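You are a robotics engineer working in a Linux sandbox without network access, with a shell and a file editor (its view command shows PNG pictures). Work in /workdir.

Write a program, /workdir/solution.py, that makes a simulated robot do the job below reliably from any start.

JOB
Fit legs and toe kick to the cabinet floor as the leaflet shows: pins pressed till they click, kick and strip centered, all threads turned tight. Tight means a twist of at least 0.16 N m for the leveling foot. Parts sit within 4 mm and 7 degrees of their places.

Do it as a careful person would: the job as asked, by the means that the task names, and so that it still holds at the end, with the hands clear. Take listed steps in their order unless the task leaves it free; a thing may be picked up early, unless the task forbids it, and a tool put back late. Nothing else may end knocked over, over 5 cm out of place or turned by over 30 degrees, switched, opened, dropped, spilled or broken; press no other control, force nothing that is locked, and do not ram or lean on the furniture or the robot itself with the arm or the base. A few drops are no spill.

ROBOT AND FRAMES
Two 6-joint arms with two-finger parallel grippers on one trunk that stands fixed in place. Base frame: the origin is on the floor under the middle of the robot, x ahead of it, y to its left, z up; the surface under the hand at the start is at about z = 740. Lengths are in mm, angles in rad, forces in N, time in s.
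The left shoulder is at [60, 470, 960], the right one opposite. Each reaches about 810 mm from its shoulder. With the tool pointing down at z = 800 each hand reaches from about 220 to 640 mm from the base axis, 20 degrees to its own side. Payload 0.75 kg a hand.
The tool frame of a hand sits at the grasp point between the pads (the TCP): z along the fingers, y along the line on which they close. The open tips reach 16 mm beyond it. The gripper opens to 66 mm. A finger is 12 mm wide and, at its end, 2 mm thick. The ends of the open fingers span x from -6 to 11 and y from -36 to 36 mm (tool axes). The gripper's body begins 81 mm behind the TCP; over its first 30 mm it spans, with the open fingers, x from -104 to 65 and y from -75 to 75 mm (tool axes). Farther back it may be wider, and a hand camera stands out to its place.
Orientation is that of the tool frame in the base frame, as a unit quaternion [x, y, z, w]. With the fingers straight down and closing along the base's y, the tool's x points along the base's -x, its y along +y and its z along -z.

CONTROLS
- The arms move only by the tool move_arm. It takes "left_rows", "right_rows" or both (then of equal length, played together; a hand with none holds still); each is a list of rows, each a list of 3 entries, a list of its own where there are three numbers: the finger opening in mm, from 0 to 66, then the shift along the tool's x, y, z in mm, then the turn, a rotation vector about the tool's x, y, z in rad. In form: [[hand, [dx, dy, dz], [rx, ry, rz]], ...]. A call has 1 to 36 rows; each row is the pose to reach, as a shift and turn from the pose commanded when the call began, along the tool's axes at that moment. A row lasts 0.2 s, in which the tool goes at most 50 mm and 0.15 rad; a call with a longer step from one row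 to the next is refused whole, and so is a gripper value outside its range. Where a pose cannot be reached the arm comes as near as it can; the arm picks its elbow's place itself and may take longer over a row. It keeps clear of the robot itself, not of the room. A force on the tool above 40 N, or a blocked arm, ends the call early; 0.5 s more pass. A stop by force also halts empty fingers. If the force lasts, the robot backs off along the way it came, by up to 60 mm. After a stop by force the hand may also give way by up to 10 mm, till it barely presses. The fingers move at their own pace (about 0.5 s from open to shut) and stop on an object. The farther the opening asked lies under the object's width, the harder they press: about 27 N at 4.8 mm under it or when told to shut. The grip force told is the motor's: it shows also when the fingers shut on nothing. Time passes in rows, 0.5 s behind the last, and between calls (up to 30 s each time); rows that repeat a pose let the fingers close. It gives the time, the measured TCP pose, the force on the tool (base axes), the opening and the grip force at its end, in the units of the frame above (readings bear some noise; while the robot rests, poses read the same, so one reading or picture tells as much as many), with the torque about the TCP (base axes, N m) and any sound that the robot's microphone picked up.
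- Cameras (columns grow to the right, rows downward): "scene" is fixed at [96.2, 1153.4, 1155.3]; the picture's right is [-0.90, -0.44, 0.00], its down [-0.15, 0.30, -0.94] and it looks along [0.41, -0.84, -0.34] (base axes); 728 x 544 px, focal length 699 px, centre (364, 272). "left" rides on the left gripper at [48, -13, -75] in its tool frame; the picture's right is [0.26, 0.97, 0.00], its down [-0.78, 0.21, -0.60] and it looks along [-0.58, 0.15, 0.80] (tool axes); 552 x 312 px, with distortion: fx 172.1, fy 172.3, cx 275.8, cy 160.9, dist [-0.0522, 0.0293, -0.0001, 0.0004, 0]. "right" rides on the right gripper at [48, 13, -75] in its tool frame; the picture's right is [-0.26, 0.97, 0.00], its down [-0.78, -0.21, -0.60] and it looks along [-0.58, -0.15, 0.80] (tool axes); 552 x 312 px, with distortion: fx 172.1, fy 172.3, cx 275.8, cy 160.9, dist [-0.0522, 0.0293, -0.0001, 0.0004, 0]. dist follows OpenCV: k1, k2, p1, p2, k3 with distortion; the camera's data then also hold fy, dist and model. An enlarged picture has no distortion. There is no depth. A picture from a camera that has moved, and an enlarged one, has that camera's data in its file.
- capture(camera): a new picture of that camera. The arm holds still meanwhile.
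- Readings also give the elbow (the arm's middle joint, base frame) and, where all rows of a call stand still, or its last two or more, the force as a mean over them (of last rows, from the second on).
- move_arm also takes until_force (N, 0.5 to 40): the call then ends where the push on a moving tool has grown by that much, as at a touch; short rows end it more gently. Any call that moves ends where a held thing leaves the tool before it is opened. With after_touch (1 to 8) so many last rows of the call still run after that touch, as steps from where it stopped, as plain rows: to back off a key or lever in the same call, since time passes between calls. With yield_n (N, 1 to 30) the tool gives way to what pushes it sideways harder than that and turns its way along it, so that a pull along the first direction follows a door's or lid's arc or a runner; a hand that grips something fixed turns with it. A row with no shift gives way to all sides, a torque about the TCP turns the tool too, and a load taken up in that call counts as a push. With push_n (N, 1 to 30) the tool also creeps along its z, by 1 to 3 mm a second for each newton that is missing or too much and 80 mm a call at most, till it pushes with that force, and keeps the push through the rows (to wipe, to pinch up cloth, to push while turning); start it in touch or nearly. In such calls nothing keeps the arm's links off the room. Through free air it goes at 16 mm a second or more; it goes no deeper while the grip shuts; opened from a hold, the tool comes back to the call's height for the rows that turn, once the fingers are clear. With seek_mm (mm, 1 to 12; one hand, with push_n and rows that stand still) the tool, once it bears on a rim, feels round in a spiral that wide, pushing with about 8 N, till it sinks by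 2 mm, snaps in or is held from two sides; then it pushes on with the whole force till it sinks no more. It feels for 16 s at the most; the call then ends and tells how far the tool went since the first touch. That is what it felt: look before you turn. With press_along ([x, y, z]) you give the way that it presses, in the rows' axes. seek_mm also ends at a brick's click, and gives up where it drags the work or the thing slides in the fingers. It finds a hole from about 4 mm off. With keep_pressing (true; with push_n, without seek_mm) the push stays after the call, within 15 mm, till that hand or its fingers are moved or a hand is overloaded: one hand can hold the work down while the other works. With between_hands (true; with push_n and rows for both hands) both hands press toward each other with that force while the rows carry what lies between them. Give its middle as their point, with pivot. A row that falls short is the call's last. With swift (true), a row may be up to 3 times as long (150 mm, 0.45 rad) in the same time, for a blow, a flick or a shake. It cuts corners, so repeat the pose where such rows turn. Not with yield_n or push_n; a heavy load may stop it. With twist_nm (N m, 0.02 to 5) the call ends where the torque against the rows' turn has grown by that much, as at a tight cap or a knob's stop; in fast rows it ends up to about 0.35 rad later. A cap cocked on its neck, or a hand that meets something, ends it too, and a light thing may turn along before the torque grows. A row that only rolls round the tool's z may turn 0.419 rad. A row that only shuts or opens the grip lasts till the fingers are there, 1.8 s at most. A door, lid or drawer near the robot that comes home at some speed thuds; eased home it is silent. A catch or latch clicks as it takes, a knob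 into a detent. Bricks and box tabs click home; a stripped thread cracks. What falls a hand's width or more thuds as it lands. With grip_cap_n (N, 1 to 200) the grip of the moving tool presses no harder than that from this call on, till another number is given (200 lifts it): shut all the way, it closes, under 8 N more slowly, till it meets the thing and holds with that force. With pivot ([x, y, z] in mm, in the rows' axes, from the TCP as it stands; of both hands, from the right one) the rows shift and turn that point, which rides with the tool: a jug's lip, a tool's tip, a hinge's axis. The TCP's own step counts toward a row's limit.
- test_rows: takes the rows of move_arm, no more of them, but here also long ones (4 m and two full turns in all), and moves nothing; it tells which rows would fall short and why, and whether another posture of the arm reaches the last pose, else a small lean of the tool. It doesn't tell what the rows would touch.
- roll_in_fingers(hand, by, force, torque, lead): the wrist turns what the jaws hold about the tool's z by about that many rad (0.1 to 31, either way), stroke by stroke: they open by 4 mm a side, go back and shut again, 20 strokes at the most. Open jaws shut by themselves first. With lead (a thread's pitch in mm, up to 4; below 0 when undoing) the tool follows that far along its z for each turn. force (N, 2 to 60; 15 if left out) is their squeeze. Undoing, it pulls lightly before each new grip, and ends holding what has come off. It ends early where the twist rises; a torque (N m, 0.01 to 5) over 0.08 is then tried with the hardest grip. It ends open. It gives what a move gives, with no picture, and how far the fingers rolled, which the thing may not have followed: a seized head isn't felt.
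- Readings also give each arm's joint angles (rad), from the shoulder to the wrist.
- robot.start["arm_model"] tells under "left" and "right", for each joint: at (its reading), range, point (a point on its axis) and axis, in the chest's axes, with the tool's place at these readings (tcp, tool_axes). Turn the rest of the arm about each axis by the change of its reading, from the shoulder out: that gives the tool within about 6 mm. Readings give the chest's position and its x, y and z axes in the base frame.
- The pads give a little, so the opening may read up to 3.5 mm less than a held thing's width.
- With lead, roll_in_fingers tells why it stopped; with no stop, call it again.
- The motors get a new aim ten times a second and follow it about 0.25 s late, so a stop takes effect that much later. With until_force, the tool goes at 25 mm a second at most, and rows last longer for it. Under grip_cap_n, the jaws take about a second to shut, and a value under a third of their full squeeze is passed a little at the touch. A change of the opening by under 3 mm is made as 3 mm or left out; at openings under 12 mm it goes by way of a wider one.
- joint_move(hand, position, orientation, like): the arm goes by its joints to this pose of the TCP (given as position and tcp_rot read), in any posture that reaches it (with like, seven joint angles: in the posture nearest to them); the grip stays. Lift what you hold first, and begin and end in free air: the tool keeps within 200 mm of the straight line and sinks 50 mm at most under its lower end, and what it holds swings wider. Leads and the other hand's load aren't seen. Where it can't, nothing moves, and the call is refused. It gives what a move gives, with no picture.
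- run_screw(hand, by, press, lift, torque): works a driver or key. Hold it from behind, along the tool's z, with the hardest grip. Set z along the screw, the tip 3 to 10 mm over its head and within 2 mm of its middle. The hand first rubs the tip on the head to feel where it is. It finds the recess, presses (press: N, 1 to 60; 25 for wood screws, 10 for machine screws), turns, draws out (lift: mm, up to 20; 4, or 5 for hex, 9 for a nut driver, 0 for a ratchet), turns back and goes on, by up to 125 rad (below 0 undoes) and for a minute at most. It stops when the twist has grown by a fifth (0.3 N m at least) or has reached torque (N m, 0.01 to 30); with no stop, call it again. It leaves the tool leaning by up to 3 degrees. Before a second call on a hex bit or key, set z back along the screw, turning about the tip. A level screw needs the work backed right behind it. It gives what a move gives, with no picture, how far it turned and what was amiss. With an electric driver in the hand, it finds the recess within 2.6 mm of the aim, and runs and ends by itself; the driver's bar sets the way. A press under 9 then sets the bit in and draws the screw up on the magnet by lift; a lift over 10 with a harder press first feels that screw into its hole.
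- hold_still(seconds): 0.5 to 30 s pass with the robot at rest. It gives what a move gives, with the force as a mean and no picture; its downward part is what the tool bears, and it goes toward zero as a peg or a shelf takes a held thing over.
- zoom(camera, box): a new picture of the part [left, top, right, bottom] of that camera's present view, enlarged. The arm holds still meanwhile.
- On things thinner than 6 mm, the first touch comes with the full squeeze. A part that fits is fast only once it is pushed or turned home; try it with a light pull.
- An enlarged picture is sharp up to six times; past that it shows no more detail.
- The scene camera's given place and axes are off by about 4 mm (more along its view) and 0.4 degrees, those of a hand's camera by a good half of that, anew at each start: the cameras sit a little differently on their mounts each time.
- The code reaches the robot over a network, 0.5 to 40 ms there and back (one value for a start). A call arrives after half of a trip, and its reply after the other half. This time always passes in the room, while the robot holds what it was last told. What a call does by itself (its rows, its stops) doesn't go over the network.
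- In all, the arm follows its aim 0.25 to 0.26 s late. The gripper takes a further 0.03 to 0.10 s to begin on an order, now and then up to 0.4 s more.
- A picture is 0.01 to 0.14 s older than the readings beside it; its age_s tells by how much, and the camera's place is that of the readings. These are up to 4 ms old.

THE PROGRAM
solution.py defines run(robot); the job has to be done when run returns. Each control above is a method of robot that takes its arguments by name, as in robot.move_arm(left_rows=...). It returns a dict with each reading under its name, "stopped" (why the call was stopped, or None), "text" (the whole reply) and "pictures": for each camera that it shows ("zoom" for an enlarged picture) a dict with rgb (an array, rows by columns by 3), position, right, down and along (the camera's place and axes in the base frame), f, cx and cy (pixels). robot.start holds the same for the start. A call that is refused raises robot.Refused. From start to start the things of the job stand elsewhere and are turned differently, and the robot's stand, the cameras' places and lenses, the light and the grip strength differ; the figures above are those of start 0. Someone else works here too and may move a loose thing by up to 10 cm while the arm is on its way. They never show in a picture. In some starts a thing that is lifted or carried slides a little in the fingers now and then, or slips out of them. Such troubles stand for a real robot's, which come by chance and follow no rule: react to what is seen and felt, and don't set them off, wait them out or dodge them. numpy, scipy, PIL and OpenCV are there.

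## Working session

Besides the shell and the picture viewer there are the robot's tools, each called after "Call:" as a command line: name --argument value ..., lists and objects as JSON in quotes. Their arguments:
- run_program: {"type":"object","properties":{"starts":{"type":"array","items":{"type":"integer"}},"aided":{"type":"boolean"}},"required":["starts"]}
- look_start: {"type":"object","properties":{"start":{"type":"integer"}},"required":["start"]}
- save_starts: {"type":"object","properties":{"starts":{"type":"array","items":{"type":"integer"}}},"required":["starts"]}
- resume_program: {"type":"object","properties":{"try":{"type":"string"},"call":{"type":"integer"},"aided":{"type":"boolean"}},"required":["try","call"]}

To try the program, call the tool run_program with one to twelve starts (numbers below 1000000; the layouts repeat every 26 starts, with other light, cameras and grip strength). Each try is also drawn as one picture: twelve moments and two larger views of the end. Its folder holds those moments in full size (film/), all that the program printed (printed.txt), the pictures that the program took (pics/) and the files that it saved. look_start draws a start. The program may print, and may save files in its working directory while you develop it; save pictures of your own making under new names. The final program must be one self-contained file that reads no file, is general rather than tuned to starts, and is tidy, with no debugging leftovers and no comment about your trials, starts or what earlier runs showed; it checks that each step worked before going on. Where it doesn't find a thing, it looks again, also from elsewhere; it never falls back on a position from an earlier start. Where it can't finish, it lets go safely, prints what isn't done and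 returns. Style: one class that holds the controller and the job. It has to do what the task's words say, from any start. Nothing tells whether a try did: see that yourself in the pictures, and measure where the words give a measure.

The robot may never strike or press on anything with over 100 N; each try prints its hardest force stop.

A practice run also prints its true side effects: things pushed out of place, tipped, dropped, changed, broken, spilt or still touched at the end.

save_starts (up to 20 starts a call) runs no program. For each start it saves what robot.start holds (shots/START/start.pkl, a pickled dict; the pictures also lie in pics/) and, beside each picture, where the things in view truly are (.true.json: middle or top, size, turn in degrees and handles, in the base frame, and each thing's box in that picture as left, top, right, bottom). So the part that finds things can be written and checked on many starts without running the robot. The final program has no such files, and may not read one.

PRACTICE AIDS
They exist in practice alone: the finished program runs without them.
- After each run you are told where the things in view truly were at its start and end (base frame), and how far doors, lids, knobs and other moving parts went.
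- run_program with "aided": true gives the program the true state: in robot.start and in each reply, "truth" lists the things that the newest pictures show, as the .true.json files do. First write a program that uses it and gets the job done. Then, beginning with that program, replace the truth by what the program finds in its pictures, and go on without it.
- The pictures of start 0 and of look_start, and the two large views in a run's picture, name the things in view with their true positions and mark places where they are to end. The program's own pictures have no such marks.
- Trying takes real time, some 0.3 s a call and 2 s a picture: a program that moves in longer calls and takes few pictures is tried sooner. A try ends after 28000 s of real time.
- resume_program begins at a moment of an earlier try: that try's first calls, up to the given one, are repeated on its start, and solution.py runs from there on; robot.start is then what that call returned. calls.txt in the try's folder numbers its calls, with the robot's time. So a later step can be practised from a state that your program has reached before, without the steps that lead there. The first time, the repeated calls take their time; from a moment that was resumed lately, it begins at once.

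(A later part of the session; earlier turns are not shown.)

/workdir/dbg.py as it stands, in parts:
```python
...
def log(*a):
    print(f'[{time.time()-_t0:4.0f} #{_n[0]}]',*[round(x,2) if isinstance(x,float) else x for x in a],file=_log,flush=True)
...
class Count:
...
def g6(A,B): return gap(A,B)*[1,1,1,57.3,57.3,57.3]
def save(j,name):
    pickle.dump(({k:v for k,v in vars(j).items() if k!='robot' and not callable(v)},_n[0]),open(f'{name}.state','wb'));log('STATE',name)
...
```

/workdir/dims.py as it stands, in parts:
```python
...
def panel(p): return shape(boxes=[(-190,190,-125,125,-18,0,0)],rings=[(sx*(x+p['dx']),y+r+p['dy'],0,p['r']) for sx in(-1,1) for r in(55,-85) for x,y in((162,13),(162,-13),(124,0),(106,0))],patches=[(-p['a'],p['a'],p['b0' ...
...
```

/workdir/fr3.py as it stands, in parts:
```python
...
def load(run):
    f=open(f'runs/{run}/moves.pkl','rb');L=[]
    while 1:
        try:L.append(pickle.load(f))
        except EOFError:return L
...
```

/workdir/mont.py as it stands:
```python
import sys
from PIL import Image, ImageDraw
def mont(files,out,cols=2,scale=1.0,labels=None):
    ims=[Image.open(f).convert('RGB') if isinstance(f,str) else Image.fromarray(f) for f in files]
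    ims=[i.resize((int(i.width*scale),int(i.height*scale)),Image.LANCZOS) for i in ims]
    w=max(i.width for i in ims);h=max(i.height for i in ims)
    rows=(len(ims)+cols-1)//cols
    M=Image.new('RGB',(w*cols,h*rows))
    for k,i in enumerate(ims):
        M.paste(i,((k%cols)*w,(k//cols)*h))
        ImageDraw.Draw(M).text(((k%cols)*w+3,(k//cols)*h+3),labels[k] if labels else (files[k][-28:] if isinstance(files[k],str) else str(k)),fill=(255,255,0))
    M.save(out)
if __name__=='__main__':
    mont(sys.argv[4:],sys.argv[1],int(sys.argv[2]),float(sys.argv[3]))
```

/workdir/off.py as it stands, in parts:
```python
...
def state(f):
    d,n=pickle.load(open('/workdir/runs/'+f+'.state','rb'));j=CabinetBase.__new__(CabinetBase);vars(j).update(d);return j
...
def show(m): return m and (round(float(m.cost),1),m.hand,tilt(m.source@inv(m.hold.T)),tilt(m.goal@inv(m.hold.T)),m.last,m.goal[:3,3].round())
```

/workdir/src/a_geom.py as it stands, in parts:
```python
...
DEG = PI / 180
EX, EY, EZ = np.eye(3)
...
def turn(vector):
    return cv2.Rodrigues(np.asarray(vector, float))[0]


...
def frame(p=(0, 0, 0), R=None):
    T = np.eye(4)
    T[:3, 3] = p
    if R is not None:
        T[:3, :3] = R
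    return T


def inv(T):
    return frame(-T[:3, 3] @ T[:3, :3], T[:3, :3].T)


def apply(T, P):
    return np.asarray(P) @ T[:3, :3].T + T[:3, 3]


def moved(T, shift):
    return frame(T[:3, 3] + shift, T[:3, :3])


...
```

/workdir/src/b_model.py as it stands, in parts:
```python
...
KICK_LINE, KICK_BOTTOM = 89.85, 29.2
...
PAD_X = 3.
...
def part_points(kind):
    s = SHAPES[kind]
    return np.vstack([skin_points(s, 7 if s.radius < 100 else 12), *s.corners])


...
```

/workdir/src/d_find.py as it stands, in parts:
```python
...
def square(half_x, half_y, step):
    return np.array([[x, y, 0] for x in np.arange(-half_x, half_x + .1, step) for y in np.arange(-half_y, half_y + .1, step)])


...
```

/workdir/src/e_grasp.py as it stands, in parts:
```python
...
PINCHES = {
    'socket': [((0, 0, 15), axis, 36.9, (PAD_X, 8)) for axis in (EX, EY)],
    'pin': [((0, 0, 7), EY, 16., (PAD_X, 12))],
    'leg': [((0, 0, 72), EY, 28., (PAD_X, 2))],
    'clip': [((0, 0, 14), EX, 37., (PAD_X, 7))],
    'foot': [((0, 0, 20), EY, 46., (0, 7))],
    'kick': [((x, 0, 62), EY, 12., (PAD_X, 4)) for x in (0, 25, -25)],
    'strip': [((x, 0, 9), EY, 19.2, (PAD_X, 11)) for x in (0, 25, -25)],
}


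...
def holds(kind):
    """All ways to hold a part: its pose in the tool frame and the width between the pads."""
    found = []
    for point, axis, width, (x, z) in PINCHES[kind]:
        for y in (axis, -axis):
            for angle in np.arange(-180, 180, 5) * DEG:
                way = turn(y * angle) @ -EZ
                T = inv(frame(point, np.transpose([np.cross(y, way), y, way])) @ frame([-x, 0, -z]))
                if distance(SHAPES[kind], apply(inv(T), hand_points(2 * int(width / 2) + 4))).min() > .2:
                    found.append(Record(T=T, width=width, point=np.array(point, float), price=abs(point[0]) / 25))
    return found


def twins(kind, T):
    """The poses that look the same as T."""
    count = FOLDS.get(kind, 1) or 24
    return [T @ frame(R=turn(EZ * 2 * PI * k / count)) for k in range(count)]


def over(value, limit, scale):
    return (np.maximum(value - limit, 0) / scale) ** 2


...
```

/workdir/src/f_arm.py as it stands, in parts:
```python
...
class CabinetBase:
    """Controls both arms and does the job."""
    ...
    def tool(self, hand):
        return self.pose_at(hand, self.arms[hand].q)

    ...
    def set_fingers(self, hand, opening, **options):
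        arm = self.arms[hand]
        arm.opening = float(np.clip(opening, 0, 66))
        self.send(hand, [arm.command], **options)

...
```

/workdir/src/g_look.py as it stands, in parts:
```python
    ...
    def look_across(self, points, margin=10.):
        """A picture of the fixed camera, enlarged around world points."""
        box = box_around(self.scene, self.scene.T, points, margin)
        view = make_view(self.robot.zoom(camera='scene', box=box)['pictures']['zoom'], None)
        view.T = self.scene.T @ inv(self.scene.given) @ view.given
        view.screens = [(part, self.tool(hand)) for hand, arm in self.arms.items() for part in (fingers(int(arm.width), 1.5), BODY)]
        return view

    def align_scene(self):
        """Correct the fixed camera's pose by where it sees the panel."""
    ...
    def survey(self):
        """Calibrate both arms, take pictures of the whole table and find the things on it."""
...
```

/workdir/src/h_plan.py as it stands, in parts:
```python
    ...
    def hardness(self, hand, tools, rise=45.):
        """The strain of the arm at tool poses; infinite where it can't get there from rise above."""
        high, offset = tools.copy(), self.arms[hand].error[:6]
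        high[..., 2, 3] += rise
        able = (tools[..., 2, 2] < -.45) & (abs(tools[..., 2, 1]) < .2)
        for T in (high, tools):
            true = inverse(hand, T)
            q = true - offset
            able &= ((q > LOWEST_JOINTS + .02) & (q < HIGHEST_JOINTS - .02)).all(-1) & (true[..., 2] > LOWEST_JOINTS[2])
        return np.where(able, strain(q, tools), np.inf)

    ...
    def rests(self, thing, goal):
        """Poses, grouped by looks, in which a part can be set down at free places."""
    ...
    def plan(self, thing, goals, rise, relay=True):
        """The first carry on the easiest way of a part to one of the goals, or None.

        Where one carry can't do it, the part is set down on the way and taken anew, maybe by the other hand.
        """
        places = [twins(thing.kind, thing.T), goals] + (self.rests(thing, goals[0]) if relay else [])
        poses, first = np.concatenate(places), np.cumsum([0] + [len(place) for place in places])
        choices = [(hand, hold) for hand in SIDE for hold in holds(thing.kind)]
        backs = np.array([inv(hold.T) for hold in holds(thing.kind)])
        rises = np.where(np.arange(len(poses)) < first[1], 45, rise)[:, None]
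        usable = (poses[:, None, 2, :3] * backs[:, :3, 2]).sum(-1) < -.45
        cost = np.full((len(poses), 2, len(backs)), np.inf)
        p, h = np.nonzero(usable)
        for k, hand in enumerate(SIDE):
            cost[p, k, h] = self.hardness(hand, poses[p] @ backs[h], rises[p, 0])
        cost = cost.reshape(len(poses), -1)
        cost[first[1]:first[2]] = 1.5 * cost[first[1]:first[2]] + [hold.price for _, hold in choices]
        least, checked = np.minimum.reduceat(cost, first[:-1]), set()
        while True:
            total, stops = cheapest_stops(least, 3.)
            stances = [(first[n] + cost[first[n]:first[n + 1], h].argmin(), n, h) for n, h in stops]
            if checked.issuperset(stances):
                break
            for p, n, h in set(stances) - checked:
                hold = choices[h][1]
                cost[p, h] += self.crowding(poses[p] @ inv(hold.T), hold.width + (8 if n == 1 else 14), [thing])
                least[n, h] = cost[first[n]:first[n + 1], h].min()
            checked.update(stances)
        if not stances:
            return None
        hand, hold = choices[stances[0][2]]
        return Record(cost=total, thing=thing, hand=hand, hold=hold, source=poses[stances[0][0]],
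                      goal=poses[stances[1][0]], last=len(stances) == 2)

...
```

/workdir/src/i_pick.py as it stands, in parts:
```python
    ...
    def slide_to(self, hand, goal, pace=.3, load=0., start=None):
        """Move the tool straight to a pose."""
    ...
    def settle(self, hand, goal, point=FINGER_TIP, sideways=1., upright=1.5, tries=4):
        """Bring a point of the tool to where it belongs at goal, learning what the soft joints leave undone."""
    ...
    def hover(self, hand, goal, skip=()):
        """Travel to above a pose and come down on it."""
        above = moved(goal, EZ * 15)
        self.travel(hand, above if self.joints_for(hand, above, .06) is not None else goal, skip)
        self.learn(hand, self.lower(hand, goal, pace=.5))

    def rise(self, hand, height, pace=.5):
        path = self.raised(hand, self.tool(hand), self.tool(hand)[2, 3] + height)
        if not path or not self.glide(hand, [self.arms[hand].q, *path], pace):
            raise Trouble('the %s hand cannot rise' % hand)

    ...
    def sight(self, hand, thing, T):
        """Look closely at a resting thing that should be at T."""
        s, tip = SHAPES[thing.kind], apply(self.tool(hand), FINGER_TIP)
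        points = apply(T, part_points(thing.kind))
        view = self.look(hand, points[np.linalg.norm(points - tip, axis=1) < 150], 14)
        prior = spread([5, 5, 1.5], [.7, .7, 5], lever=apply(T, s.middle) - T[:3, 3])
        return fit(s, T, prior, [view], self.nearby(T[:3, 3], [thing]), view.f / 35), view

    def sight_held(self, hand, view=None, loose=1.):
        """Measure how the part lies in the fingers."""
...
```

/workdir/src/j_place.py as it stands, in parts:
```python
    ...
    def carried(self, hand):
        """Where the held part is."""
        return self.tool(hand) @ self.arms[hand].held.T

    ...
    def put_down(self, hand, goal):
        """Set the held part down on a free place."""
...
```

```bash
cd /workdir && cat src/i_pick.py src/j_place.py src/k_screw.py
```

```text
    # ------------------------------------------------------------ fine motion

    def glide(self, hand, path, pace=.3, load=0., **options):
        """Follow a joint path with the aim led by what sag and friction hold back, and by load at its end."""
        lead = self.lead(hand, path[-1], np.clip((path[-1] - path[0]) / (.5 * PLAY), -1, 1))
        return self.follow(hand, [*(q + lead for q in path), path[-1] + lead + load], pace, **options)

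    def slide_to(self, hand, goal, pace=.3, load=0., start=None):
        """Move the tool straight to a pose."""
        path = self.line(hand, self.tool(hand) if start is None else start, goal)
        if path is None:
            raise Trouble('the %s hand cannot reach its aim' % hand)
        first = self.arms[hand].q if start is None else self.joints_for(hand, start, .1)
        if not self.glide(hand, [first, *path], pace, load):
            raise Trouble('the %s hand met something' % hand)
        return path[-1] - self.arms[hand].q

    def lower(self, hand, goal, lift=15., pace=.4):
        """Come down on a pose from lift above it, every joint moving, so that friction acts the same each time."""
        arm = self.arms[hand]
        q, top = self.joints_for(hand, goal, .08), self.joints_for(hand, moved(goal, EZ * lift), .15)
        if q is None or top is None:
            raise Trouble('the %s hand cannot reach its aim' % hand)
        way = np.where(abs(q - top) < 2.5 * PLAY, 2.5 * PLAY * np.where(q - top < -.004, -1, 1), q - top)
        back, lead = self.lead(hand, q, np.sign(q - way - arm.q)), self.lead(hand, q, np.sign(way))
        if not self.follow(hand, [arm.q + back, q - way + back, q - way + lead, q + lead], pace):
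            raise Trouble('the %s hand met something' % hand)
        return q - arm.q

    def learn(self, hand, short, share=1.):
        arm = self.arms[hand]
        arm.trim = np.clip(arm.trim + share * short, -.07, .07)

    def load(self, hand, force, point):
        """How far the joints' aims must lie ahead to press with force at a world point."""
        _, axes, pivots = chain(hand, self.arms[hand].q)
        return np.cross(axes, (point - pivots) / 1000) @ force / STIFFNESS

    def settle(self, hand, goal, point=FINGER_TIP, sideways=1., upright=1.5, tries=4):
        """Bring a point of the tool to where it belongs at goal, learning what the soft joints leave undone."""
        for attempt in range(tries):
            short = self.lower(hand, goal) if attempt or self.tool(hand)[2, 3] < goal[2, 3] + 12 else self.slide_to(hand, goal, .4)
            miss = apply(goal, point) - apply(self.tool(hand), point)
            self.learn(hand, short, .8 if attempt < 2 else .5)
            if norm(miss[:2]) < sideways and abs(miss[2]) < upright:
                break
        return miss

    def hover(self, hand, goal, skip=()):
        """Travel to above a pose and come down on it."""
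        above = moved(goal, EZ * 15)
        self.travel(hand, above if self.joints_for(hand, above, .06) is not None else goal, skip)
        self.learn(hand, self.lower(hand, goal, pace=.5))

    def rise(self, hand, height, pace=.5):
        path = self.raised(hand, self.tool(hand), self.tool(hand)[2, 3] + height)
        if not path or not self.glide(hand, [self.arms[hand].q, *path], pace):
            raise Trouble('the %s hand cannot rise' % hand)

    # ------------------------------------------------------------ picking

    def nearby(self, place, skip=()):
        """Screens of the things around a place."""
        skip = (*skip, *(arm.held.thing for arm in self.arms.values() if arm.held))
        return screens_of([t for t in self.things if not any(t is other for other in skip)
                           and distance(SHAPES[t.kind], apply(inv(t.T), [place]))[0] < 110])

    def sight(self, hand, thing, T):
        """Look closely at a resting thing that should be at T."""
        s, tip = SHAPES[thing.kind], apply(self.tool(hand), FINGER_TIP)
        points = apply(T, part_points(thing.kind))
        view = self.look(hand, points[np.linalg.norm(points - tip, axis=1) < 150], 14)
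        prior = spread([5, 5, 1.5], [.7, .7, 5], lever=apply(T, s.middle) - T[:3, 3])
        return fit(s, T, prior, [view], self.nearby(T[:3, 3], [thing]), view.f / 35), view

    def sight_held(self, hand, view=None, loose=1.):
        """Measure how the part lies in the fingers."""
        arm, held = self.arms[hand], self.arms[hand].held
        points = apply(held.T, part_points(held.thing.kind))
        view = view or self.look(hand, apply(self.tool(hand), points[np.linalg.norm(points, axis=1) < 130]), 8)
        own = Record(**{**vars(view), 'T': arm.mount, 'screens': [(fingers(view.width, .7), frame())]})
        prior = spread([2 * loose, .5, 2 * loose], [.8, 3 * loose, .8], lever=apply(held.T, held.hold.point) - held.T[:3, 3])
        found = fit(SHAPES[held.thing.kind], held.T, prior, [own], (), loose * view.f / 60)
        if found.score > .45:
            held.T = found.T
        return found

    def pick(self, move):
        """Take a part with the planned hold."""
        hand, hold, thing = move.hand, move.hold, move.thing
        arm, back = self.arms[hand], inv(hold.T)
        self.park(OTHER[hand])
        arm.opening = min(66., hold.width + 26)
        top = apply(move.source, part_points(thing.kind))[:, 2].max()
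        height = max(top + 18 - apply(move.source @ back, FINGER_TIP)[2], 35)
        self.hover(hand, moved(move.source @ back, EZ * height))
        found, view = self.sight(hand, thing, move.source)
        if found.score < .5:
            self.rediscover(thing, middle_of(thing))
            return False
        thing.T = found.T
        arm.opening = hold.width + 14
        self.settle(hand, found.T @ back, apply(hold.T, hold.point), 1.5, 1.5, 3)
        grip = inv(self.tool(hand)) @ found.T
        grip[1, 3] -= apply(grip, hold.point)[1]
        self.set_fingers(hand, 0)
        if not hold.width - 5 < arm.width < hold.width + 2.5:
            raise Trouble('the fingers missed the %s' % thing.kind)
        arm.held = Record(thing=thing, hold=hold, T=grip)
        self.rise(hand, 30)
        if self.sight_held(hand).score < .45:
            raise Trouble('the %s does not lie in the fingers as it should' % thing.kind)
        return True

    # ------------------------------------------------------------ placing

    def carried(self, hand):
        """Where the held part is."""
        return self.tool(hand) @ self.arms[hand].held.T

    def lookout(self, hand, target, above, focus):
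        """A tool pose near above from which the target shows well around focus, past the held part."""
        arm, s = self.arms[hand], SHAPES[target.kind]
        points, others, best = self.bulk(hand), self.nearby(focus, [target]), (-1, None)
        for up, out, count in ((0, 0, 1), (5, 25, 6), (10, 50, 8), (45, 50, 8)):
            for angle in np.arange(count) * 2 * PI / count:
                T = moved(above, [out * np.cos(angle), out * np.sin(angle), up])
                if self.joints_for(hand, moved(T, EZ * 15)) is None or self.clearance(apply(T, points)) < 6:
                    continue
                view = Record(T=T @ arm.mount, f=arm.lens.f * 3, centre=arm.lens.centre * 3, size=arm.lens.size * 3,
                              screens=[(fingers(int(arm.width), 1.5), T), (SHAPES[arm.held.thing.kind], T @ arm.held.T)])
                P, _, weight = visible_edges(view, s, target.T, others)
                worth = weight @ np.exp(-(np.linalg.norm(P - focus, axis=1) / 45) ** 2) * (1 - out / 250 - up / 200)
                best = max(best, (worth, T), key=lambda pair: pair[0])
        return above if best[1] is None else best[1]

    def sight_target(self, hand, target, focus, radius=50.):
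        """Measure the held part and the thing that it goes to in one picture."""
        held = self.arms[hand].held
        own = apply(self.carried(hand), part_points(held.thing.kind))
        own = own[np.linalg.norm(own - self.tool(hand)[:3, 3], axis=1) < 110]
        theirs = apply(target.T, part_points(target.kind))
        view = self.look(hand, np.vstack([own, focus, theirs[np.linalg.norm(theirs - focus, axis=1) < radius]]), 6)
        if self.sight_held(hand, view).score < .45:
            raise Trouble('the %s does not lie in the fingers as it did' % held.thing.kind)
        screens = [(SHAPES[held.thing.kind], self.carried(hand)), *self.nearby(focus, [target])]
        lean = 1. if target.kind in ('leg', 'clip', 'kick') else .25
        prior = spread([2.5, 2.5, .7], [lean, lean, 1.2], lever=focus - target.T[:3, 3])
        found = fit(SHAPES[target.kind], target.T, prior, [view], screens, view.f / 45)
        if found.score < .45:
            raise Trouble('the %s was not seen where it should be' % target.kind)
        return found.T

    def sight_across(self, hand, target, T, nose):
        """Correct how the held part lies to the target, which is at T, by the fixed camera's side view."""
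        arm = self.arms[hand]
        held, now = arm.held, self.carried(hand)
        own, theirs, point = SHAPES[held.thing.kind], SHAPES[target.kind], apply(now, nose)
        points = np.vstack([apply(now, part_points(held.thing.kind)), apply(T, part_points(target.kind))])
        view = self.look_across(points[np.linalg.norm(points - point, axis=1) < 110], 12)
        others = screens_of(t for t in self.things if t is not target and t is not held.thing)
        found = fit(theirs, T, spread(3, .2, lever=point - T[:3, 3]), [view], others + [(own, now)], 12)
        if found.score < .55 or found.seen < 40:
            return
        view.T = T @ inv(found.T) @ view.T
        ray = aligning(EZ, point - apply(self.tool(hand), arm.mount[:3, 3]))
        prior = spread([.6, .6, 1.6], .35, ray, point - now[:3, 3])
        found = fit(own, now, prior, [view], others + [(theirs, T)], 7)
        if found.score > .55:
            held.T = inv(self.tool(hand)) @ found.T

    def peck(self, hand, seat, entry, nose, aside):
        """Try once to dip the held part's nose into its opening, which it meets entry above its seat."""
        back = inv(self.arms[hand].held.T)
        touch, dip = (moved(seat, aside + seat[:3, 2] * (entry - depth)) @ back for depth in (2, 6))
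        self.lower(hand, touch, 17, .3)
        miss = apply(touch @ inv(back), nose) - apply(self.carried(hand), nose)
        self.slide_to(hand, dip, .2, start=touch)
        height = (apply(self.carried(hand), nose) - apply(seat, nose)) @ seat[:3, 2]
        log('  peck',miss,height-entry,self.arms[hand].force)
        if height < entry - 3:
            return True
        self.rise(hand, 8, .3)
        self.learn(hand, inverse(hand, moved(touch, miss * [1, 1, 0])) - inverse(hand, touch), .5)
        return False

    def enter(self, hand, target, rel, entry, nose):
        """Bring the held part's nose into its opening; returns the seat. rel is the seat in the target's frame."""
        held = self.arms[hand].held
        for attempt in range(4):
            focus = apply(target.T @ rel, nose + EZ * entry)
            above = moved(target.T @ rel, EZ * (entry + 20))
            self.hover(hand, self.lookout(hand, target, above @ inv(held.T), focus))
            T = self.sight_target(hand, target, focus)
            seat = T @ rel
            self.travel(hand, moved(seat, EZ * (entry + 20)) @ inv(held.T))
            self.settle(hand, moved(seat, EZ * (entry + 5)) @ inv(held.T), apply(held.T, nose), .9, 2.5, 2)
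            if attempt != 2:
                self.sight_across(hand, target, T, nose)
            for k in range(4):
                aside = turn(EZ * (attempt + k * 2 * PI / 3)) @ EX * (.6 * attempt if k else 0)
                if self.peck(hand, seat, entry, nose, aside):
                    return seat
        raise Trouble('the %s did not go in' % held.thing.kind)

    def sink(self, hand, seat, force):
        """Take the held part down to its seat and press on it; returns how far above the seat it stays."""
        held = self.arms[hand].held
        now = self.carried(hand)
        height = (now[:3, 3] - seat[:3, 3]) @ seat[:3, 2]
        self.slide_to(hand, moved(now, -seat[:3, 2] * height) @ inv(held.T), .25,
                      self.load(hand, -force * seat[:3, 2], apply(now, held.hold.point)))
        return (self.carried(hand)[:3, 3] - seat[:3, 3]) @ seat[:3, 2]

    def relax(self, hand):
        """Stop pressing, without moving."""
        arm = self.arms[hand]
        self.follow(hand, [arm.q + self.lead(hand, arm.q)], .4)

    def release(self, hand, slack=10., lift=30.):
        arm = self.arms[hand]
        self.relax(hand)
        thing = arm.held.thing
        thing.T = self.carried(hand)
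        self.set_fingers(hand, arm.held.hold.width + slack)
        arm.held = None
        top = apply(thing.T, part_points(thing.kind))[:, 2].max()
        self.rise(hand, max(lift, top + 14 - apply(self.tool(hand), FINGER_TIP)[2]))
    def put_down(self, hand, goal):
        """Set the held part down on a free place."""
        held = self.arms[hand].held
        self.hover(hand, moved(goal, EZ * 12) @ inv(held.T))
        if self.sight_held(hand).score < .45:
            raise Trouble('the %s does not lie in the fingers as it did' % held.thing.kind)
        self.slide_to(hand, goal @ inv(held.T), .2, self.load(hand, -4 * EZ, goal[:3, 3]))
        self.release(hand, 14)
        held.thing.T = moved(goal, (held.thing.T - goal)[:3, 3] * [1, 1, 0])
    # ------------------------------------------------------------ screwing

    def stroke_for(self, foot):
        """The hand and the tool poses, in the foot's frame, of the best clockwise stroke around a foot."""
        best = -np.inf, None, None
        for hold in holds('foot'):
            lean = angle_between(hold.T[2, :3], -EZ)
            if lean < .65:
                tools = np.array([frame(R=turn(-EZ * a * DEG)) @ inv(hold.T) for a in range(0, 720, 10)])
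                for hand in SIDE:
                    world = frame(foot.T[:3, 3]) @ tools
                    extra = self.hardness(hand, world, 25) - over(lean, 0, .5)
                    smooth = abs(np.diff(inverse(hand, world), axis=0)).max(1) < .5
                    runs = ''.join('x' if ok else ' ' for ok in (extra[1:] < 4) & (extra[:-1] < 4) & smooth)
                    run = max(runs.split() or [''], key=len)
                    worth = min(len(run), 16) - 8 * lean
                    if len(run) > 3 and worth > best[0]:
                        best = worth, hand, tools[runs.index(run):][:len(run) + 1]
        if best[1] is None:
            raise Trouble('no hand can turn the foot')
        return best[1:]

    def sweep_round(self, hand, poses, pace, load=0., **options):
        path = [self.joints_for(hand, T, .1) for T in poses]
        lead = [self.lead(hand, q, np.clip((q - p) / PLAY, -1, 1)) for p, q in zip(path, path[1:])]
        return self.follow(hand, [q + ahead + load for q, ahead in zip(path, lead[:1] + lead)], pace, swift=True, **options)
```

```bash
cd /workdir && cat dbg.py explib.py exp.py build.sh off.py t6.py; cat tmp/exp_sockets.py
```

```text
import sys, pickle, time, os, traceback, glob
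np.set_printoptions(suppress=True,precision=1,linewidth=220)
_t0=time.time();_log=open('log.txt','a');_n=[0]
def log(*a):
    print(f'[{time.time()-_t0:4.0f} #{_n[0]}]',*[round(x,2) if isinstance(x,float) else x for x in a],file=_log,flush=True)
def slim(v): return dict(rgb=np.clip(v.raw,0,255).astype(np.uint8),f=v.f,cx=v.centre[0]+.5,cy=v.centre[1]+.5,T=v.T,tool=v.tool,hand=v.hand,q=v.q,width=v.width)
_mv=make_view
def make_view(p,T,screens=()):
    v=_mv(p,T,screens);v.raw=p['rgb'];v.n=_n[0];return v
class Count:
    def __init__(s,r): s._r=r
    def __getattr__(s,k):
        a=getattr(s._r,k)
        if k in('start','Refused'): return a
        def f(**kw):
            _n[0]+=1;r=a(**kw)
            if k not in('zoom','capture'):
                t=r['text'];extra=[l for l in t.split('\n') if not l.startswith(('left_','right_','chest','clock','left joints','right joints'))]
                if extra: log('TEXT',k,' | '.join(extra)[:400])
                print(_n[0],k,{a:b for a,b in kw.items() if 'rows' not in a},r.get('clock'),r['stopped'],' | '.join(extra)[:700],file=open('replies.txt','a'))
            return r
        return f
def g6(A,B): return gap(A,B)*[1,1,1,57.3,57.3,57.3]
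def save(j,name):
    pickle.dump(({k:v for k,v in vars(j).items() if k!='robot' and not callable(v)},_n[0]),open(f'{name}.state','wb'));log('STATE',name)
def restore(robot,f):
    d,n=pickle.load(open('/workdir/runs/'+f+'.state','rb'));j=CabinetBase.__new__(CabinetBase);vars(j).update(d);j.robot=Count(robot);_n[0]=n;j.note(robot.start)
    if not hasattr(j,'scene'): j.scene=lens_of(pickle.load(open('/workdir/shots/'+f.split('start')[1].split('/')[0]+'/start.pkl','rb'))['pictures']['scene'])
    return j
def overlay(view,items,name,screens=()):
    im=(255*(np.clip(view.rgb,0,255)/255)**.6).astype(np.uint8);im=cv2.resize(im,None,fx=1.5,fy=1.5,interpolation=cv2.INTER_CUBIC)
    for s,T,col in items:
        P=visible_edges(view,s,T,screens)[0]
        for (u,v) in (project(view,P)[0]+.5)*1.5-.5: cv2.circle(im,(int(u*16),int(v*16)),12,col,-1,cv2.LINE_AA,4)
    os.makedirs('ov',exist_ok=True);cv2.imwrite(f'ov/{view.n:04d}_{name}.jpg',im[...,::-1])
_fit=fit;SHOW=[False]
def fit(s,T0,prior,views,screens=(),blur=4.,start=None):
    r=_fit(s,T0,prior,views,screens,blur,start)
    if SHOW[0] and len(views)==1 and hasattr(views[0],'n') and sys._getframe(1).f_code.co_name not in('agree','find_near'):
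        if SHOW[0]>1: pickle.dump((_n[0],[k for k in SHAPES if SHAPES[k] is s],T0,prior,dict(rgb=views[0].raw,f=views[0].f,cx=views[0].centre[0]+.5,cy=views[0].centre[1]+.5),views[0].T,views[0].screens,screens,blur,r.T),open('fits.pkl','ab'))
        k=[k for k in SHAPES if SHAPES[k] is s];k=k[0] if k else 'x'
        overlay(views[0],[(s,T0,(255,0,0)),(s,r.T,(0,255,0))],k,screens);log('  fit',k,float(r.score),int(r.seen),g6(r.T,T0),'sd',np.round(np.sqrt(np.diag(r.cov))*[1,1,1,57.3,57.3,57.3]*10).astype(int))
    return r
def traced(name,show=lambda a,r:r):
    f=getattr(CabinetBase,name)
    def g(self,*a,**k):
        r=f(self,*a,**k);log(name,*show(self,a,r));return r
    setattr(CabinetBase,name,g)
traced('settle',lambda j,a,r:(r,'trim',(j.arms[a[0]].trim*1e3).round()))
traced('set_fingers',lambda j,a,r:(a[1],'->',j.arms[a[0]].width))
traced('rediscover',lambda j,a,r:(a[0].kind,middle_of(a[0])))
_send=CabinetBase.send
def _s(self,hand,poses,**o):
    r=_send(self,hand,poses,**o);a=self.arms[hand]
    pickle.dump((_n[0],hand,[inverse(hand,p) for p in poses],a.q,a.force,a.torque,r,bool(o)),open('moves.pkl','ab'));return r
CabinetBase.send=_s
def bring(j,kind,target,rel,entry,only=None):
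    while True:
        seat=target.T@rel
        cand=[only] if only else [t for t in j.things if t.kind==kind and not t.fitted]
        M=[m for t in cand for m in [j.plan(t,twins(kind,seat),entry+30,False)] if m]
        if not M or min(m.cost for m in M)>(11 if kind=='pin' else 3): M=[m for t in cand for m in [j.plan(t,twins(kind,seat),entry+30)] if m]
        m=min(M,key=lambda m:m.cost);t=only=m.thing
        log('PLAN',kind,m.hand,float(m.cost),m.last,'tilt',np.degrees(angle_between((m.source@inv(m.hold.T))[:3,2],-EZ)),np.degrees(angle_between((m.goal@inv(m.hold.T))[:3,2],-EZ)))
        if not j.pick(m): continue
        if m.last: break
        j.put_down(m.hand,m.goal)
    h=m.hand;arm=j.arms[h];rel=inv(target.T)@m.goal
    return h,t,rel
def kinds(j,kind): return sorted([t for t in j.things if t.kind==kind and t.fitted],key=lambda t:t.slot)
def foot_h(j,t,L):
    v=j.look_across(np.vstack([apply(t.T,part_points('foot')),apply(L.T,part_points('leg'))]),12)
    others=screens_of(x for x in j.things if x is not t and x is not L)
    r=fit(SHAPES['leg'],L.T,spread(3,.2),[v],others+[(SHAPES['foot'],t.T)],12);v.T=L.T@inv(r.T)@v.T
    r=max((fit(SHAPES['foot'],L.T@frame([0,0,z]),spread([.5,.5,3],1),[v],others,8) for z in (90,94,98,102)),key=lambda r:r.score);t.T=r.T
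    log('FOOT',(inv(L.T)@r.T)[:3,3],float(r.score))
def st(j,h,tag):
    a=j.arms[h];log(tag,'q5',float(a.q[5]),'lag',(inverse(h,a.command)-a.q)*1e3,'tq',a.torque*100,'F',a.force,'w',a.width,a.reply[h+'_grasp_force'],a.reply['stopped'],a.reply['clock'])
def run(robot):
    j=restore(robot,'024_start0/foot');h='left';a=j.arms[h];seat=j.seat;O=np.zeros(3);t=a.held.thing;L=kinds(j,'leg')[0]
    for k in range(4):
        if j.peck(h,seat,12,O,O): break
    log('sink',j.sink(h,moved(seat,EZ*5),3)+5,a.force,g6(j.carried(h),seat))
    j.release(h,14,20);t.fitted=True;t.slot=0;foot_h(j,t,L)
    h,S=j.stroke_for(t);a=j.arms[h];a.opening=60;log(h,len(S))
    j.hover(h,moved(frame(t.T[:3,3])@S[0],EZ*30));r,v=j.sight(h,t,t.T);P=frame([*r.T[:2,3],t.T[2,3]-1])@S
    j.settle(h,P[0]);j.P=P;save(j,'ready')
    for k in range(5):
        j.set_fingers(h,0,grip_cap_n=6);st(j,h,'shut')
        whole=j.sweep_round(h,P,3,twist_nm=.12);st(j,h,'turned')
        if not whole: break
        j.set_fingers(h,58);foot_h(j,t,L);P=frame([0,0,-1.5])@P
        j.sweep_round(h,P[::-1],3.3);st(j,h,'back');log(g6(j.tool(h),P[0]))
    j.relax(h);st(j,h,'relaxed');j.set_fingers(h,58);foot_h(j,t,L)
    j.travel(h,P[5],[t,L]);j.settle(h,P[5]);j.set_fingers(h,0,grip_cap_n=200);st(j,h,'shut');save(j,'seated')
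    for k in range(22):
        j.send(h,[a.command@frame(R=turn(EZ*(.015 if k<12 else .04)))]);st(j,h,k)
    j.relax(h);j.set_fingers(h,58);foot_h(j,t,L)
#!/bin/bash
# usage: build.sh [experiment file]   (no argument: the final program)
cd /workdir
if [ -n "$1" ]; then cat src/[a-y]_*.py dbg.py explib.py $1 > solution.py; else cat src/[a-z]_*.py > solution.py; fi
python3 -m py_compile solution.py && rm -rf __pycache__/solution*
# offline: load a state without a robot
import glob,os,sys
os.chdir('/workdir/tmp')
exec(''.join(open(f).read() for f in sorted(glob.glob('/workdir/src/[a-y]_*.py')))+open('/workdir/dbg.py').read())
def state(f):
    d,n=pickle.load(open('/workdir/runs/'+f+'.state','rb'));j=CabinetBase.__new__(CabinetBase);vars(j).update(d);return j
def tilt(T): return round(np.degrees(angle_between(T[:3,2],-EZ)))
def show(m): return m and (round(float(m.cost),1),m.hand,tilt(m.source@inv(m.hold.T)),tilt(m.goal@inv(m.hold.T)),m.last,m.goal[:3,3].round())
exec(open('dv.py').read())
for s in range(13):
    T=truth(s);k=[t for t in T if t['name']=='toe kick'];p=[t for t in T if t['name'].startswith('cabinet')][0];st=[t for t in T if t['name']=='sealing strip']
    out=[]
    for t,z in ((k,808),(st,749)):
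        if not t: out.append(None);continue
        t=t[0];c=np.array(t['centre']);y=t['yaw']*DEG;d=np.array([np.cos(y),np.sin(y),0]);d*=np.sign(d[1]);row=[]
        for hand in SIDE:
          for off,tilt in ((0,30),(0,45),(0,58),(25,58),(50,58))[:5 if hand=='left' else 0]:
            w=np.r_[c[:2],z]+d*SIDE[hand]*(off+204*np.sin(tilt*DEG))+EZ*204*np.cos(tilt*DEG);row.append(int(norm(w-shoulder(hand))))
        out.append((c[:2].astype(int).tolist(),int(t['yaw']),row))
    print(s,'panel',p['centre'][:2],p['yaw'],'kick',out[0],'strip',out[1])
def fit_one(j,kind,target,rel,entry,nose,focus,force=6):
    seat=target.T@rel
    M=[(j.moves(t,twins(kind,t.T),twins(kind,seat),['left','right'],entry+30),t) for t in j.things if t.kind==kind and not t.fitted];log([m and round(float(m.cost),2) for m,t in M])
    m,t=min([x for x in M if x[0]],key=lambda x:x[0].cost)
    while not j.pick(m,t): m=j.moves(t,twins(kind,t.T),twins(kind,seat),['left','right'],entry+30)
    h=m.hand;arm=j.arms[h];rel=inv(target.T)@m.goal
    log(kind,h,'tilt',np.degrees(angle_between((m.source@inv(m.hold.T))[:3,2],-EZ)),np.degrees(angle_between((m.goal@inv(m.hold.T))[:3,2],-EZ)))
    f=apply(target.T@rel,focus)
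    j.hover(h,j.lookout(h,target,moved(target.T@rel,EZ*(entry+12))@inv(arm.held.T),f))
    seat=j.sight_target(h,target,f)@rel
    j.hover(h,moved(seat,EZ*(entry+10))@inv(arm.held.T))
    return h,t,seat
def run(robot):
    j=restore(robot,'013_start0/survey');SHOW[0]=True
    for k in range(4):
        h,t,seat=fit_one(j,'socket',j.panel,SOCKET_SEATS[k],9,[0,0,-9],[5,0,0])
        log('enter',j.enter(h,seat,9,[0,0,-9]));log('sink',j.sink(h,seat,8),j.arms[h].force,g6(j.carried(h),seat))
        j.release(h);t.fitted=True;t.slot=k;log('after',g6(j.tool(h)@m0,seat) if 0 else '')
        r,v=j.sight(h,t,seat);t.T=r.T
    save(j,'sockets')
```

View /workdir/start0/pics/000_scene.png

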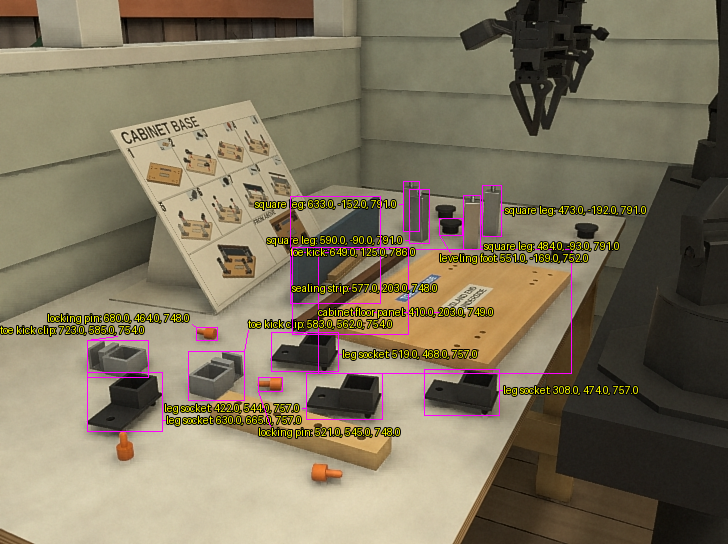

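```bash
cd /workdir && python3 t6.py; cat dv.py; python3 - <<'E'
import json
for t in json.load(open('shots/0/pics/000_scene.true.json')):
    print(t)
E
```

```text
0 panel [410.0, 203.0] -94.0 kick ([649, 125], -84, [628, 608, 598, 588, 580]) strip ([577, 203], -90, [543, 535, 535, 531, 528])
1 panel [422.0, 205.0] -88.0 kick ([641, 180], -96, [621, 613, 612, 610, 609]) strip ([578, 200], -90, [545, 537, 536, 533, 530])
2 panel [415.0, 100.0] -90.0 kick ([631, 123], -89, [620, 603, 595, 588, 582]) strip ([578, 85], -91, [592, 577, 571, 563, 556])
3 panel [408.0, 102.0] -94.0 kick ([660, 89], -91, [663, 647, 639, 632, 625]) strip ([607, 170], -90, [582, 572, 570, 565, 561])
4 panel [403.0, 222.0] -91.0 kick ([630, 223], -94, [595, 589, 588, 587, 587]) strip ([572, 230], -92, [534, 530, 532, 530, 530])
5 panel [391.0, 88.0] -92.0 kick ([635, 99], -90, [635, 618, 609, 602, 595]) strip ([550, 65], -90, [577, 559, 551, 541, 532])
6 panel [413.0, 179.0] -94.0 kick ([643, 192], -89, [607, 595, 591, 586, 583]) strip ([581, 256], 89, [535, 532, 535, 534, 534])
7 panel [374.0, 137.0] -91.0 kick ([578, 154], -91, [562, 548, 542, 536, 531]) strip ([528, 150], -90, [517, 504, 501, 494, 488])
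8 panel [345.0, 148.0] -89.0 kick ([580, 141], -87, [563, 544, 536, 528, 521]) strip ([513, 169], -92, [499, 488, 487, 482, 478])
9 panel [403.0, 156.0] -89.0 kick ([659, 150], -97, [649, 641, 639, 636, 635]) strip ([571, 181], -87, [540, 528, 525, 519, 514])
10 panel [397.0, 163.0] -90.0 kick ([611, 174], -97, [596, 588, 587, 585, 584]) strip ([685, 197], 88, [652, 646, 647, 644, 643])
11 panel [407.0, 183.0] -92.0 kick ([659, 194], -88, [620, 608, 603, 598, 595]) strip ([604, 141], 90, [590, 578, 575, 568, 563])
12 panel [352.0, 53.0] -93.0 kick ([596, 46], -93, [630, 611, 601, 592, 585]) strip ([519, 153], -90, [508, 494, 491, 485, 479])
# dev helpers: load source modules, draw overlays
import glob,pickle,json,sys,os
for f in sorted(glob.glob('/workdir/src/[a-e]_*.py')): exec(compile(open(f).read(),f,'exec'))
np.set_printoptions(suppress=True,precision=2,linewidth=200)
from mont import mont
def camT(p): return frame(p['position'],Rotation.from_matrix(np.array([p['right'],p['down'],p['along']]).T).as_matrix())
def loadpic(f):
    p=json.load(open(f[:-4]+'.json'));p['rgb']=cv2.imread(f)[...,::-1].copy();return p
def draw(view,items,scale=1,gamma=.7,screens=()):
    im=(255*(np.clip(view.rgb,0,255)/255)**gamma).astype(np.uint8)
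    im=cv2.resize(im,None,fx=scale,fy=scale,interpolation=cv2.INTER_CUBIC)
    for it in items:
        s,T=it[:2];col=it[2] if len(it)>2 else (0,255,0)
        P,n,w=visible_edges(view,s,T,screens)
        for (u,v) in (project(view,P)[0]+.5)*scale-.5: cv2.circle(im,(int(u*16),int(v*16)),12,col,-1,cv2.LINE_AA,4)
    return im
def loadviews(run):
    S=pickle.load(open(f'/workdir/runs/{run}/survey.pkl','rb'));V=[]
    for d in S['views']:
        v=make_view(d,d['T'],[(fingers(d['width'],1.5),d['tool'])]);v.hand,v.tool,v.q,v.width=d['hand'],d['tool'],d['q'],d['width'];V.append(v)
    return S,V
def truth(start):
    out={}
    for f in glob.glob(f'/workdir/shots/{start}/pics/*.true.json'):
        for t in json.load(open(f))['things']: out[(t['name'],*t['centre'])]=t
    return list(out.values())
time_s
things
```

```bash
cd /workdir && python3 - <<'E'
import pickle,glob,numpy as np
for s in range(13):
    p=pickle.load(open(f'shots/{s}/start.pkl','rb'))['pictures']['scene'];print(s,np.round(p['position']),np.round(p['along'],2),round(p['f']),p['rgb'].shape)
E
python3 - <<'E'
import re
f='/workdir/src/e_grasp.py';s=open(f).read()
s=s.replace("""    'kick': [((x, 0, 62), EY, 12., (PAD_X, 4)) for x in (0, 25, -25)],
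    'strip': [((x, 0, 9), EY, 19.2, (PAD_X, 11)) for x in (0, 25, -25)],
}
""","""    'kick': [((x, 0, 72), EY, 12., (PAD_X, 9)) for x in (0, 20, -20, 40, -40)],
    'strip': [((x, 0, 9), EY, 19.2, (PAD_X, 11)) for x in (0, 30, -30, 60, -60)],
}
BARS = ('kick', 'strip')
""")
s=s.replace("price=abs(point[0]) / 25","price=abs(point[0]) / 30")
s=s.replace('''def over(value''','''def leaning(kind, angle):
    """How a bar rolls when fingers that lean by an angle close on it."""
    point, _, width, _ = PINCHES[kind][0]
    return frame(point + EZ * (width / 2 + 4) * abs(np.sin(angle)), turn(EX * angle)) @ frame(-np.array(point))


def over(value''')
open(f,'w').write(s)
f='/workdir/src/h_plan.py';s=open(f).read()
s=s.replace("able = (tools[..., 2, 2] < -.45) & (abs(tools[..., 2, 1]) < .2)","able = tools[..., 2, 2] < -.45")
s=s.replace("""        places = [twins(thing.kind, thing.T), goals] + (self.rests(thing, goals[0]) if relay else [])
""","""        bar = thing.kind in BARS
        sources = [(T, lean) for T in twins(thing.kind, thing.T) for lean in np.arange(-24, 25, 2) * DEG if bar or not lean]
        places = [[T @ leaning(thing.kind, lean) for T, lean in sources], goals] + (self.rests(thing, goals[0]) if relay else [])
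""")
s=s.replace("""        usable = (poses[:, None, 2, :3] * backs[:, :3, 2]).sum(-1) < -.45
""","""        slopes = np.einsum('pi,hij->phj', poses[:, 2, :3], backs[:, :3, :3])
        usable = (slopes[..., 2] < -.45) & (bar | (abs(slopes[..., 1]) < .2))
""")
s=s.replace("""        cost[first[1]:first[2]] = 1.5""","""        cost[:first[1]] += [[over(abs(lean), 0, .12)] for _, lean in sources]
        cost[first[1]:first[2]] = 1.5""")
s=s.replace("""        return Record(cost=total, thing=thing, hand=hand, hold=hold, source=poses[stances[0][0]],
""","""        source, lean = sources[stances[0][0]]
        return Record(cost=total, thing=thing, hand=hand, hold=hold, source=source, lean=lean,
""")
open(f,'w').write(s)
E
cat > t7.py <<'E'
exec(open('/workdir/off.py').read())
for st in ('013_start0/survey','013_start5/survey','013_start10/survey','013_start2/survey'):
    j=state(st)
    for kind,z in (('kick',29.2),('strip',97.2)):
        t=[t for t in j.things if t.kind==kind][0]
        t0=time.time();m=j.plan(t,twins(kind,j.panel.T@frame([0,KICK_LINE,z])),60,False)
        print(st,kind,t.T[:3,3],show(m),m and (np.degrees(m.lean),m.hold.point,(m.source@leaning(kind,m.lean)@inv(m.hold.T))[2,0].round(2)),round(time.time()-t0,1))
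        j.things=[x for x in j.things if x is not t]
E
python3 t7.py
```

```text
0 [  96. 1153. 1155.] [ 0.41 -0.84 -0.34] 699 (544, 728, 3)
1 [ 206.  233. 1895.] [ 0.18 -0.01 -0.98] 636 (544, 728, 3)
2 [ -22.  932. 1313.] [ 0.45 -0.76 -0.47] 596 (544, 728, 3)
3 [  75.  159. 1883.] [ 0.35  0.   -0.94] 549 (544, 728, 3)
4 [  43. 1848. 1338.] [ 0.21 -0.93 -0.29] 747 (544, 728, 3)
5 [-118.  871. 1293.] [ 0.59 -0.63 -0.5 ] 588 (544, 728, 3)
6 [  62. 1434. 1483.] [ 0.25 -0.84 -0.48] 747 (544, 728, 3)
7 [  49. 1058. 1201.] [ 0.43 -0.81 -0.4 ] 681 (544, 728, 3)
8 [-359. 1689. 1528.] [ 0.39 -0.83 -0.39] 747 (544, 728, 3)
9 [  26. 1161. 1205.] [ 0.42 -0.82 -0.4 ] 659 (544, 728, 3)
10 [ 186. 1152. 1206.] [ 0.29 -0.86 -0.41] 653 (544, 728, 3)
11 [ 343. -493. 1582.] [ 0.18  0.57 -0.8 ] 596 (544, 728, 3)
12 [ 129.  981. 1267.] [ 0.35 -0.8  -0.5 ] 589 (544, 728, 3)
013_start0/survey kick [649.1 124.4 746. ] (5.5, 'left', 25, 25, True, array([500., 195., 787.])) (np.float64(-8.0), array([40.,  0., 72.]), np.float64(0.42)) 0.1
013_start0/survey strip [577.2 202.1 740. ] (0.2, 'left', 0, 0, True, array([500., 195., 855.])) (np.float64(0.0), array([0., 0., 9.]), np.float64(0.0)) 0.2
013_start5/survey kick [638.9 110.1 746. ] (6.5, 'left', 30, 30, True, array([482.,  93., 787.])) (np.float64(-8.0), array([40.,  0., 72.]), np.float64(0.5)) 0.0
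013_start5/survey strip [551.5  74.6 740. ] (1.9, 'left', 10, 10, True, array([482.,  93., 855.])) (np.float64(-2.0), array([30.,  0.,  9.]), np.float64(-0.17)) 0.0
013_start10/survey kick [612.6 175.  746. ] (2.1, 'left', 15, 15, True, array([486., 164., 787.])) (np.float64(-6.000000000000001), array([ 0.,  0., 72.]), np.float64(0.26)) 0.0
013_start10/survey strip [684.6 199.3 740. ] (10.8, 'left', 15, 15, True, array([486., 164., 855.])) (np.float64(-18.0), array([60.,  0.,  9.]), np.float64(-0.25)) 0.0
013_start2/survey kick [634.3 132.7 746. ] (4.8, 'left', 25, 25, True, array([506., 108., 787.])) (np.float64(-6.000000000000001), array([40.,  0., 72.]), np.float64(0.42)) 0.0
013_start2/survey strip [580.1  93.4 740. ] (2.7, 'left', 15, 15, True, array([506., 108., 855.])) (np.float64(-4.0), array([30.,  0.,  9.]), np.float64(-0.26)) 0.0
```

```bash
cd /workdir
cat > exp.py <<'E'
def shot(j,P,name,m=20):
    v=j.look_across(P,m);cv2.imwrite(name+'.jpg',np.uint8(v.raw)[...,::-1])
def bar_pick(j,kind,z):
    t=[t for t in j.things if t.kind==kind][0]
    m=j.plan(t,twins(kind,j.panel.T@frame([0,KICK_LINE,z])),60,False);h=m.hand;a=j.arms[h];hold=m.hold
    log(kind,h,float(m.cost),'lean',m.lean/DEG,hold.point,'tilt',np.degrees(np.arcsin(hold.T[0,2]*-1)))
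    back=leaning(kind,m.lean)@inv(hold.T)
    a.opening=hold.width+26;j.hover(h,moved(m.source@back,EZ*35))
    found,view=j.sight(h,t,m.source);t.T=found.T
    a.opening=hold.width+14;j.settle(h,found.T@back,apply(hold.T,hold.point),1.5,1.5,3)
    P=apply(t.T,hold.point+square(60,30,30));shot(j,P,kind+'0')
    log('before',g6(j.tool(h),found.T@back),a.force,a.torque*100)
    j.set_fingers(h,0);log('shut',a.width,g6(j.tool(h),found.T@back),a.force,a.torque*100);shot(j,P,kind+'1')
    a.held=Record(thing=t,hold=hold,T=hold.T);T0=j.tool(h)
    for k in range(1,8):
        j.slide_to(h,moved(T0,EZ*4*k),.3);log('up',k*4,a.width,g6(j.tool(h),T0),a.force,a.torque*100,a.reply['stopped'])
    j.rise(h,20);shot(j,apply(j.carried(h),part_points(kind)),kind+'2')
    f=j.sight_held(h,loose=2);log('held',float(f.score),g6(a.held.T,hold.T))
    return h,t,m
def run(robot):
    j=CabinetBase(Count(robot));j.survey();j.align_scene();save(j,'survey');SHOW[0]=1
    log([(t.kind,round(float(getattr(t,'score',0)),2)) for t in j.things])
    try:
        h,t,m=bar_pick(j,'kick',29.2)
        j.put_down(h,m.goal@frame([0,0,-29.2])@frame([0,-100*np.sign((inv(j.panel.T)@m.goal)[1,1]),0]))
        bar_pick(j,'strip',97.2)
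    except Exception: log(traceback.format_exc())
    import resource;log('MB',resource.getrusage(resource.RUSAGE_SELF).ru_maxrss//1024)
E
./build.sh exp.py
```

```text
(no output)
```

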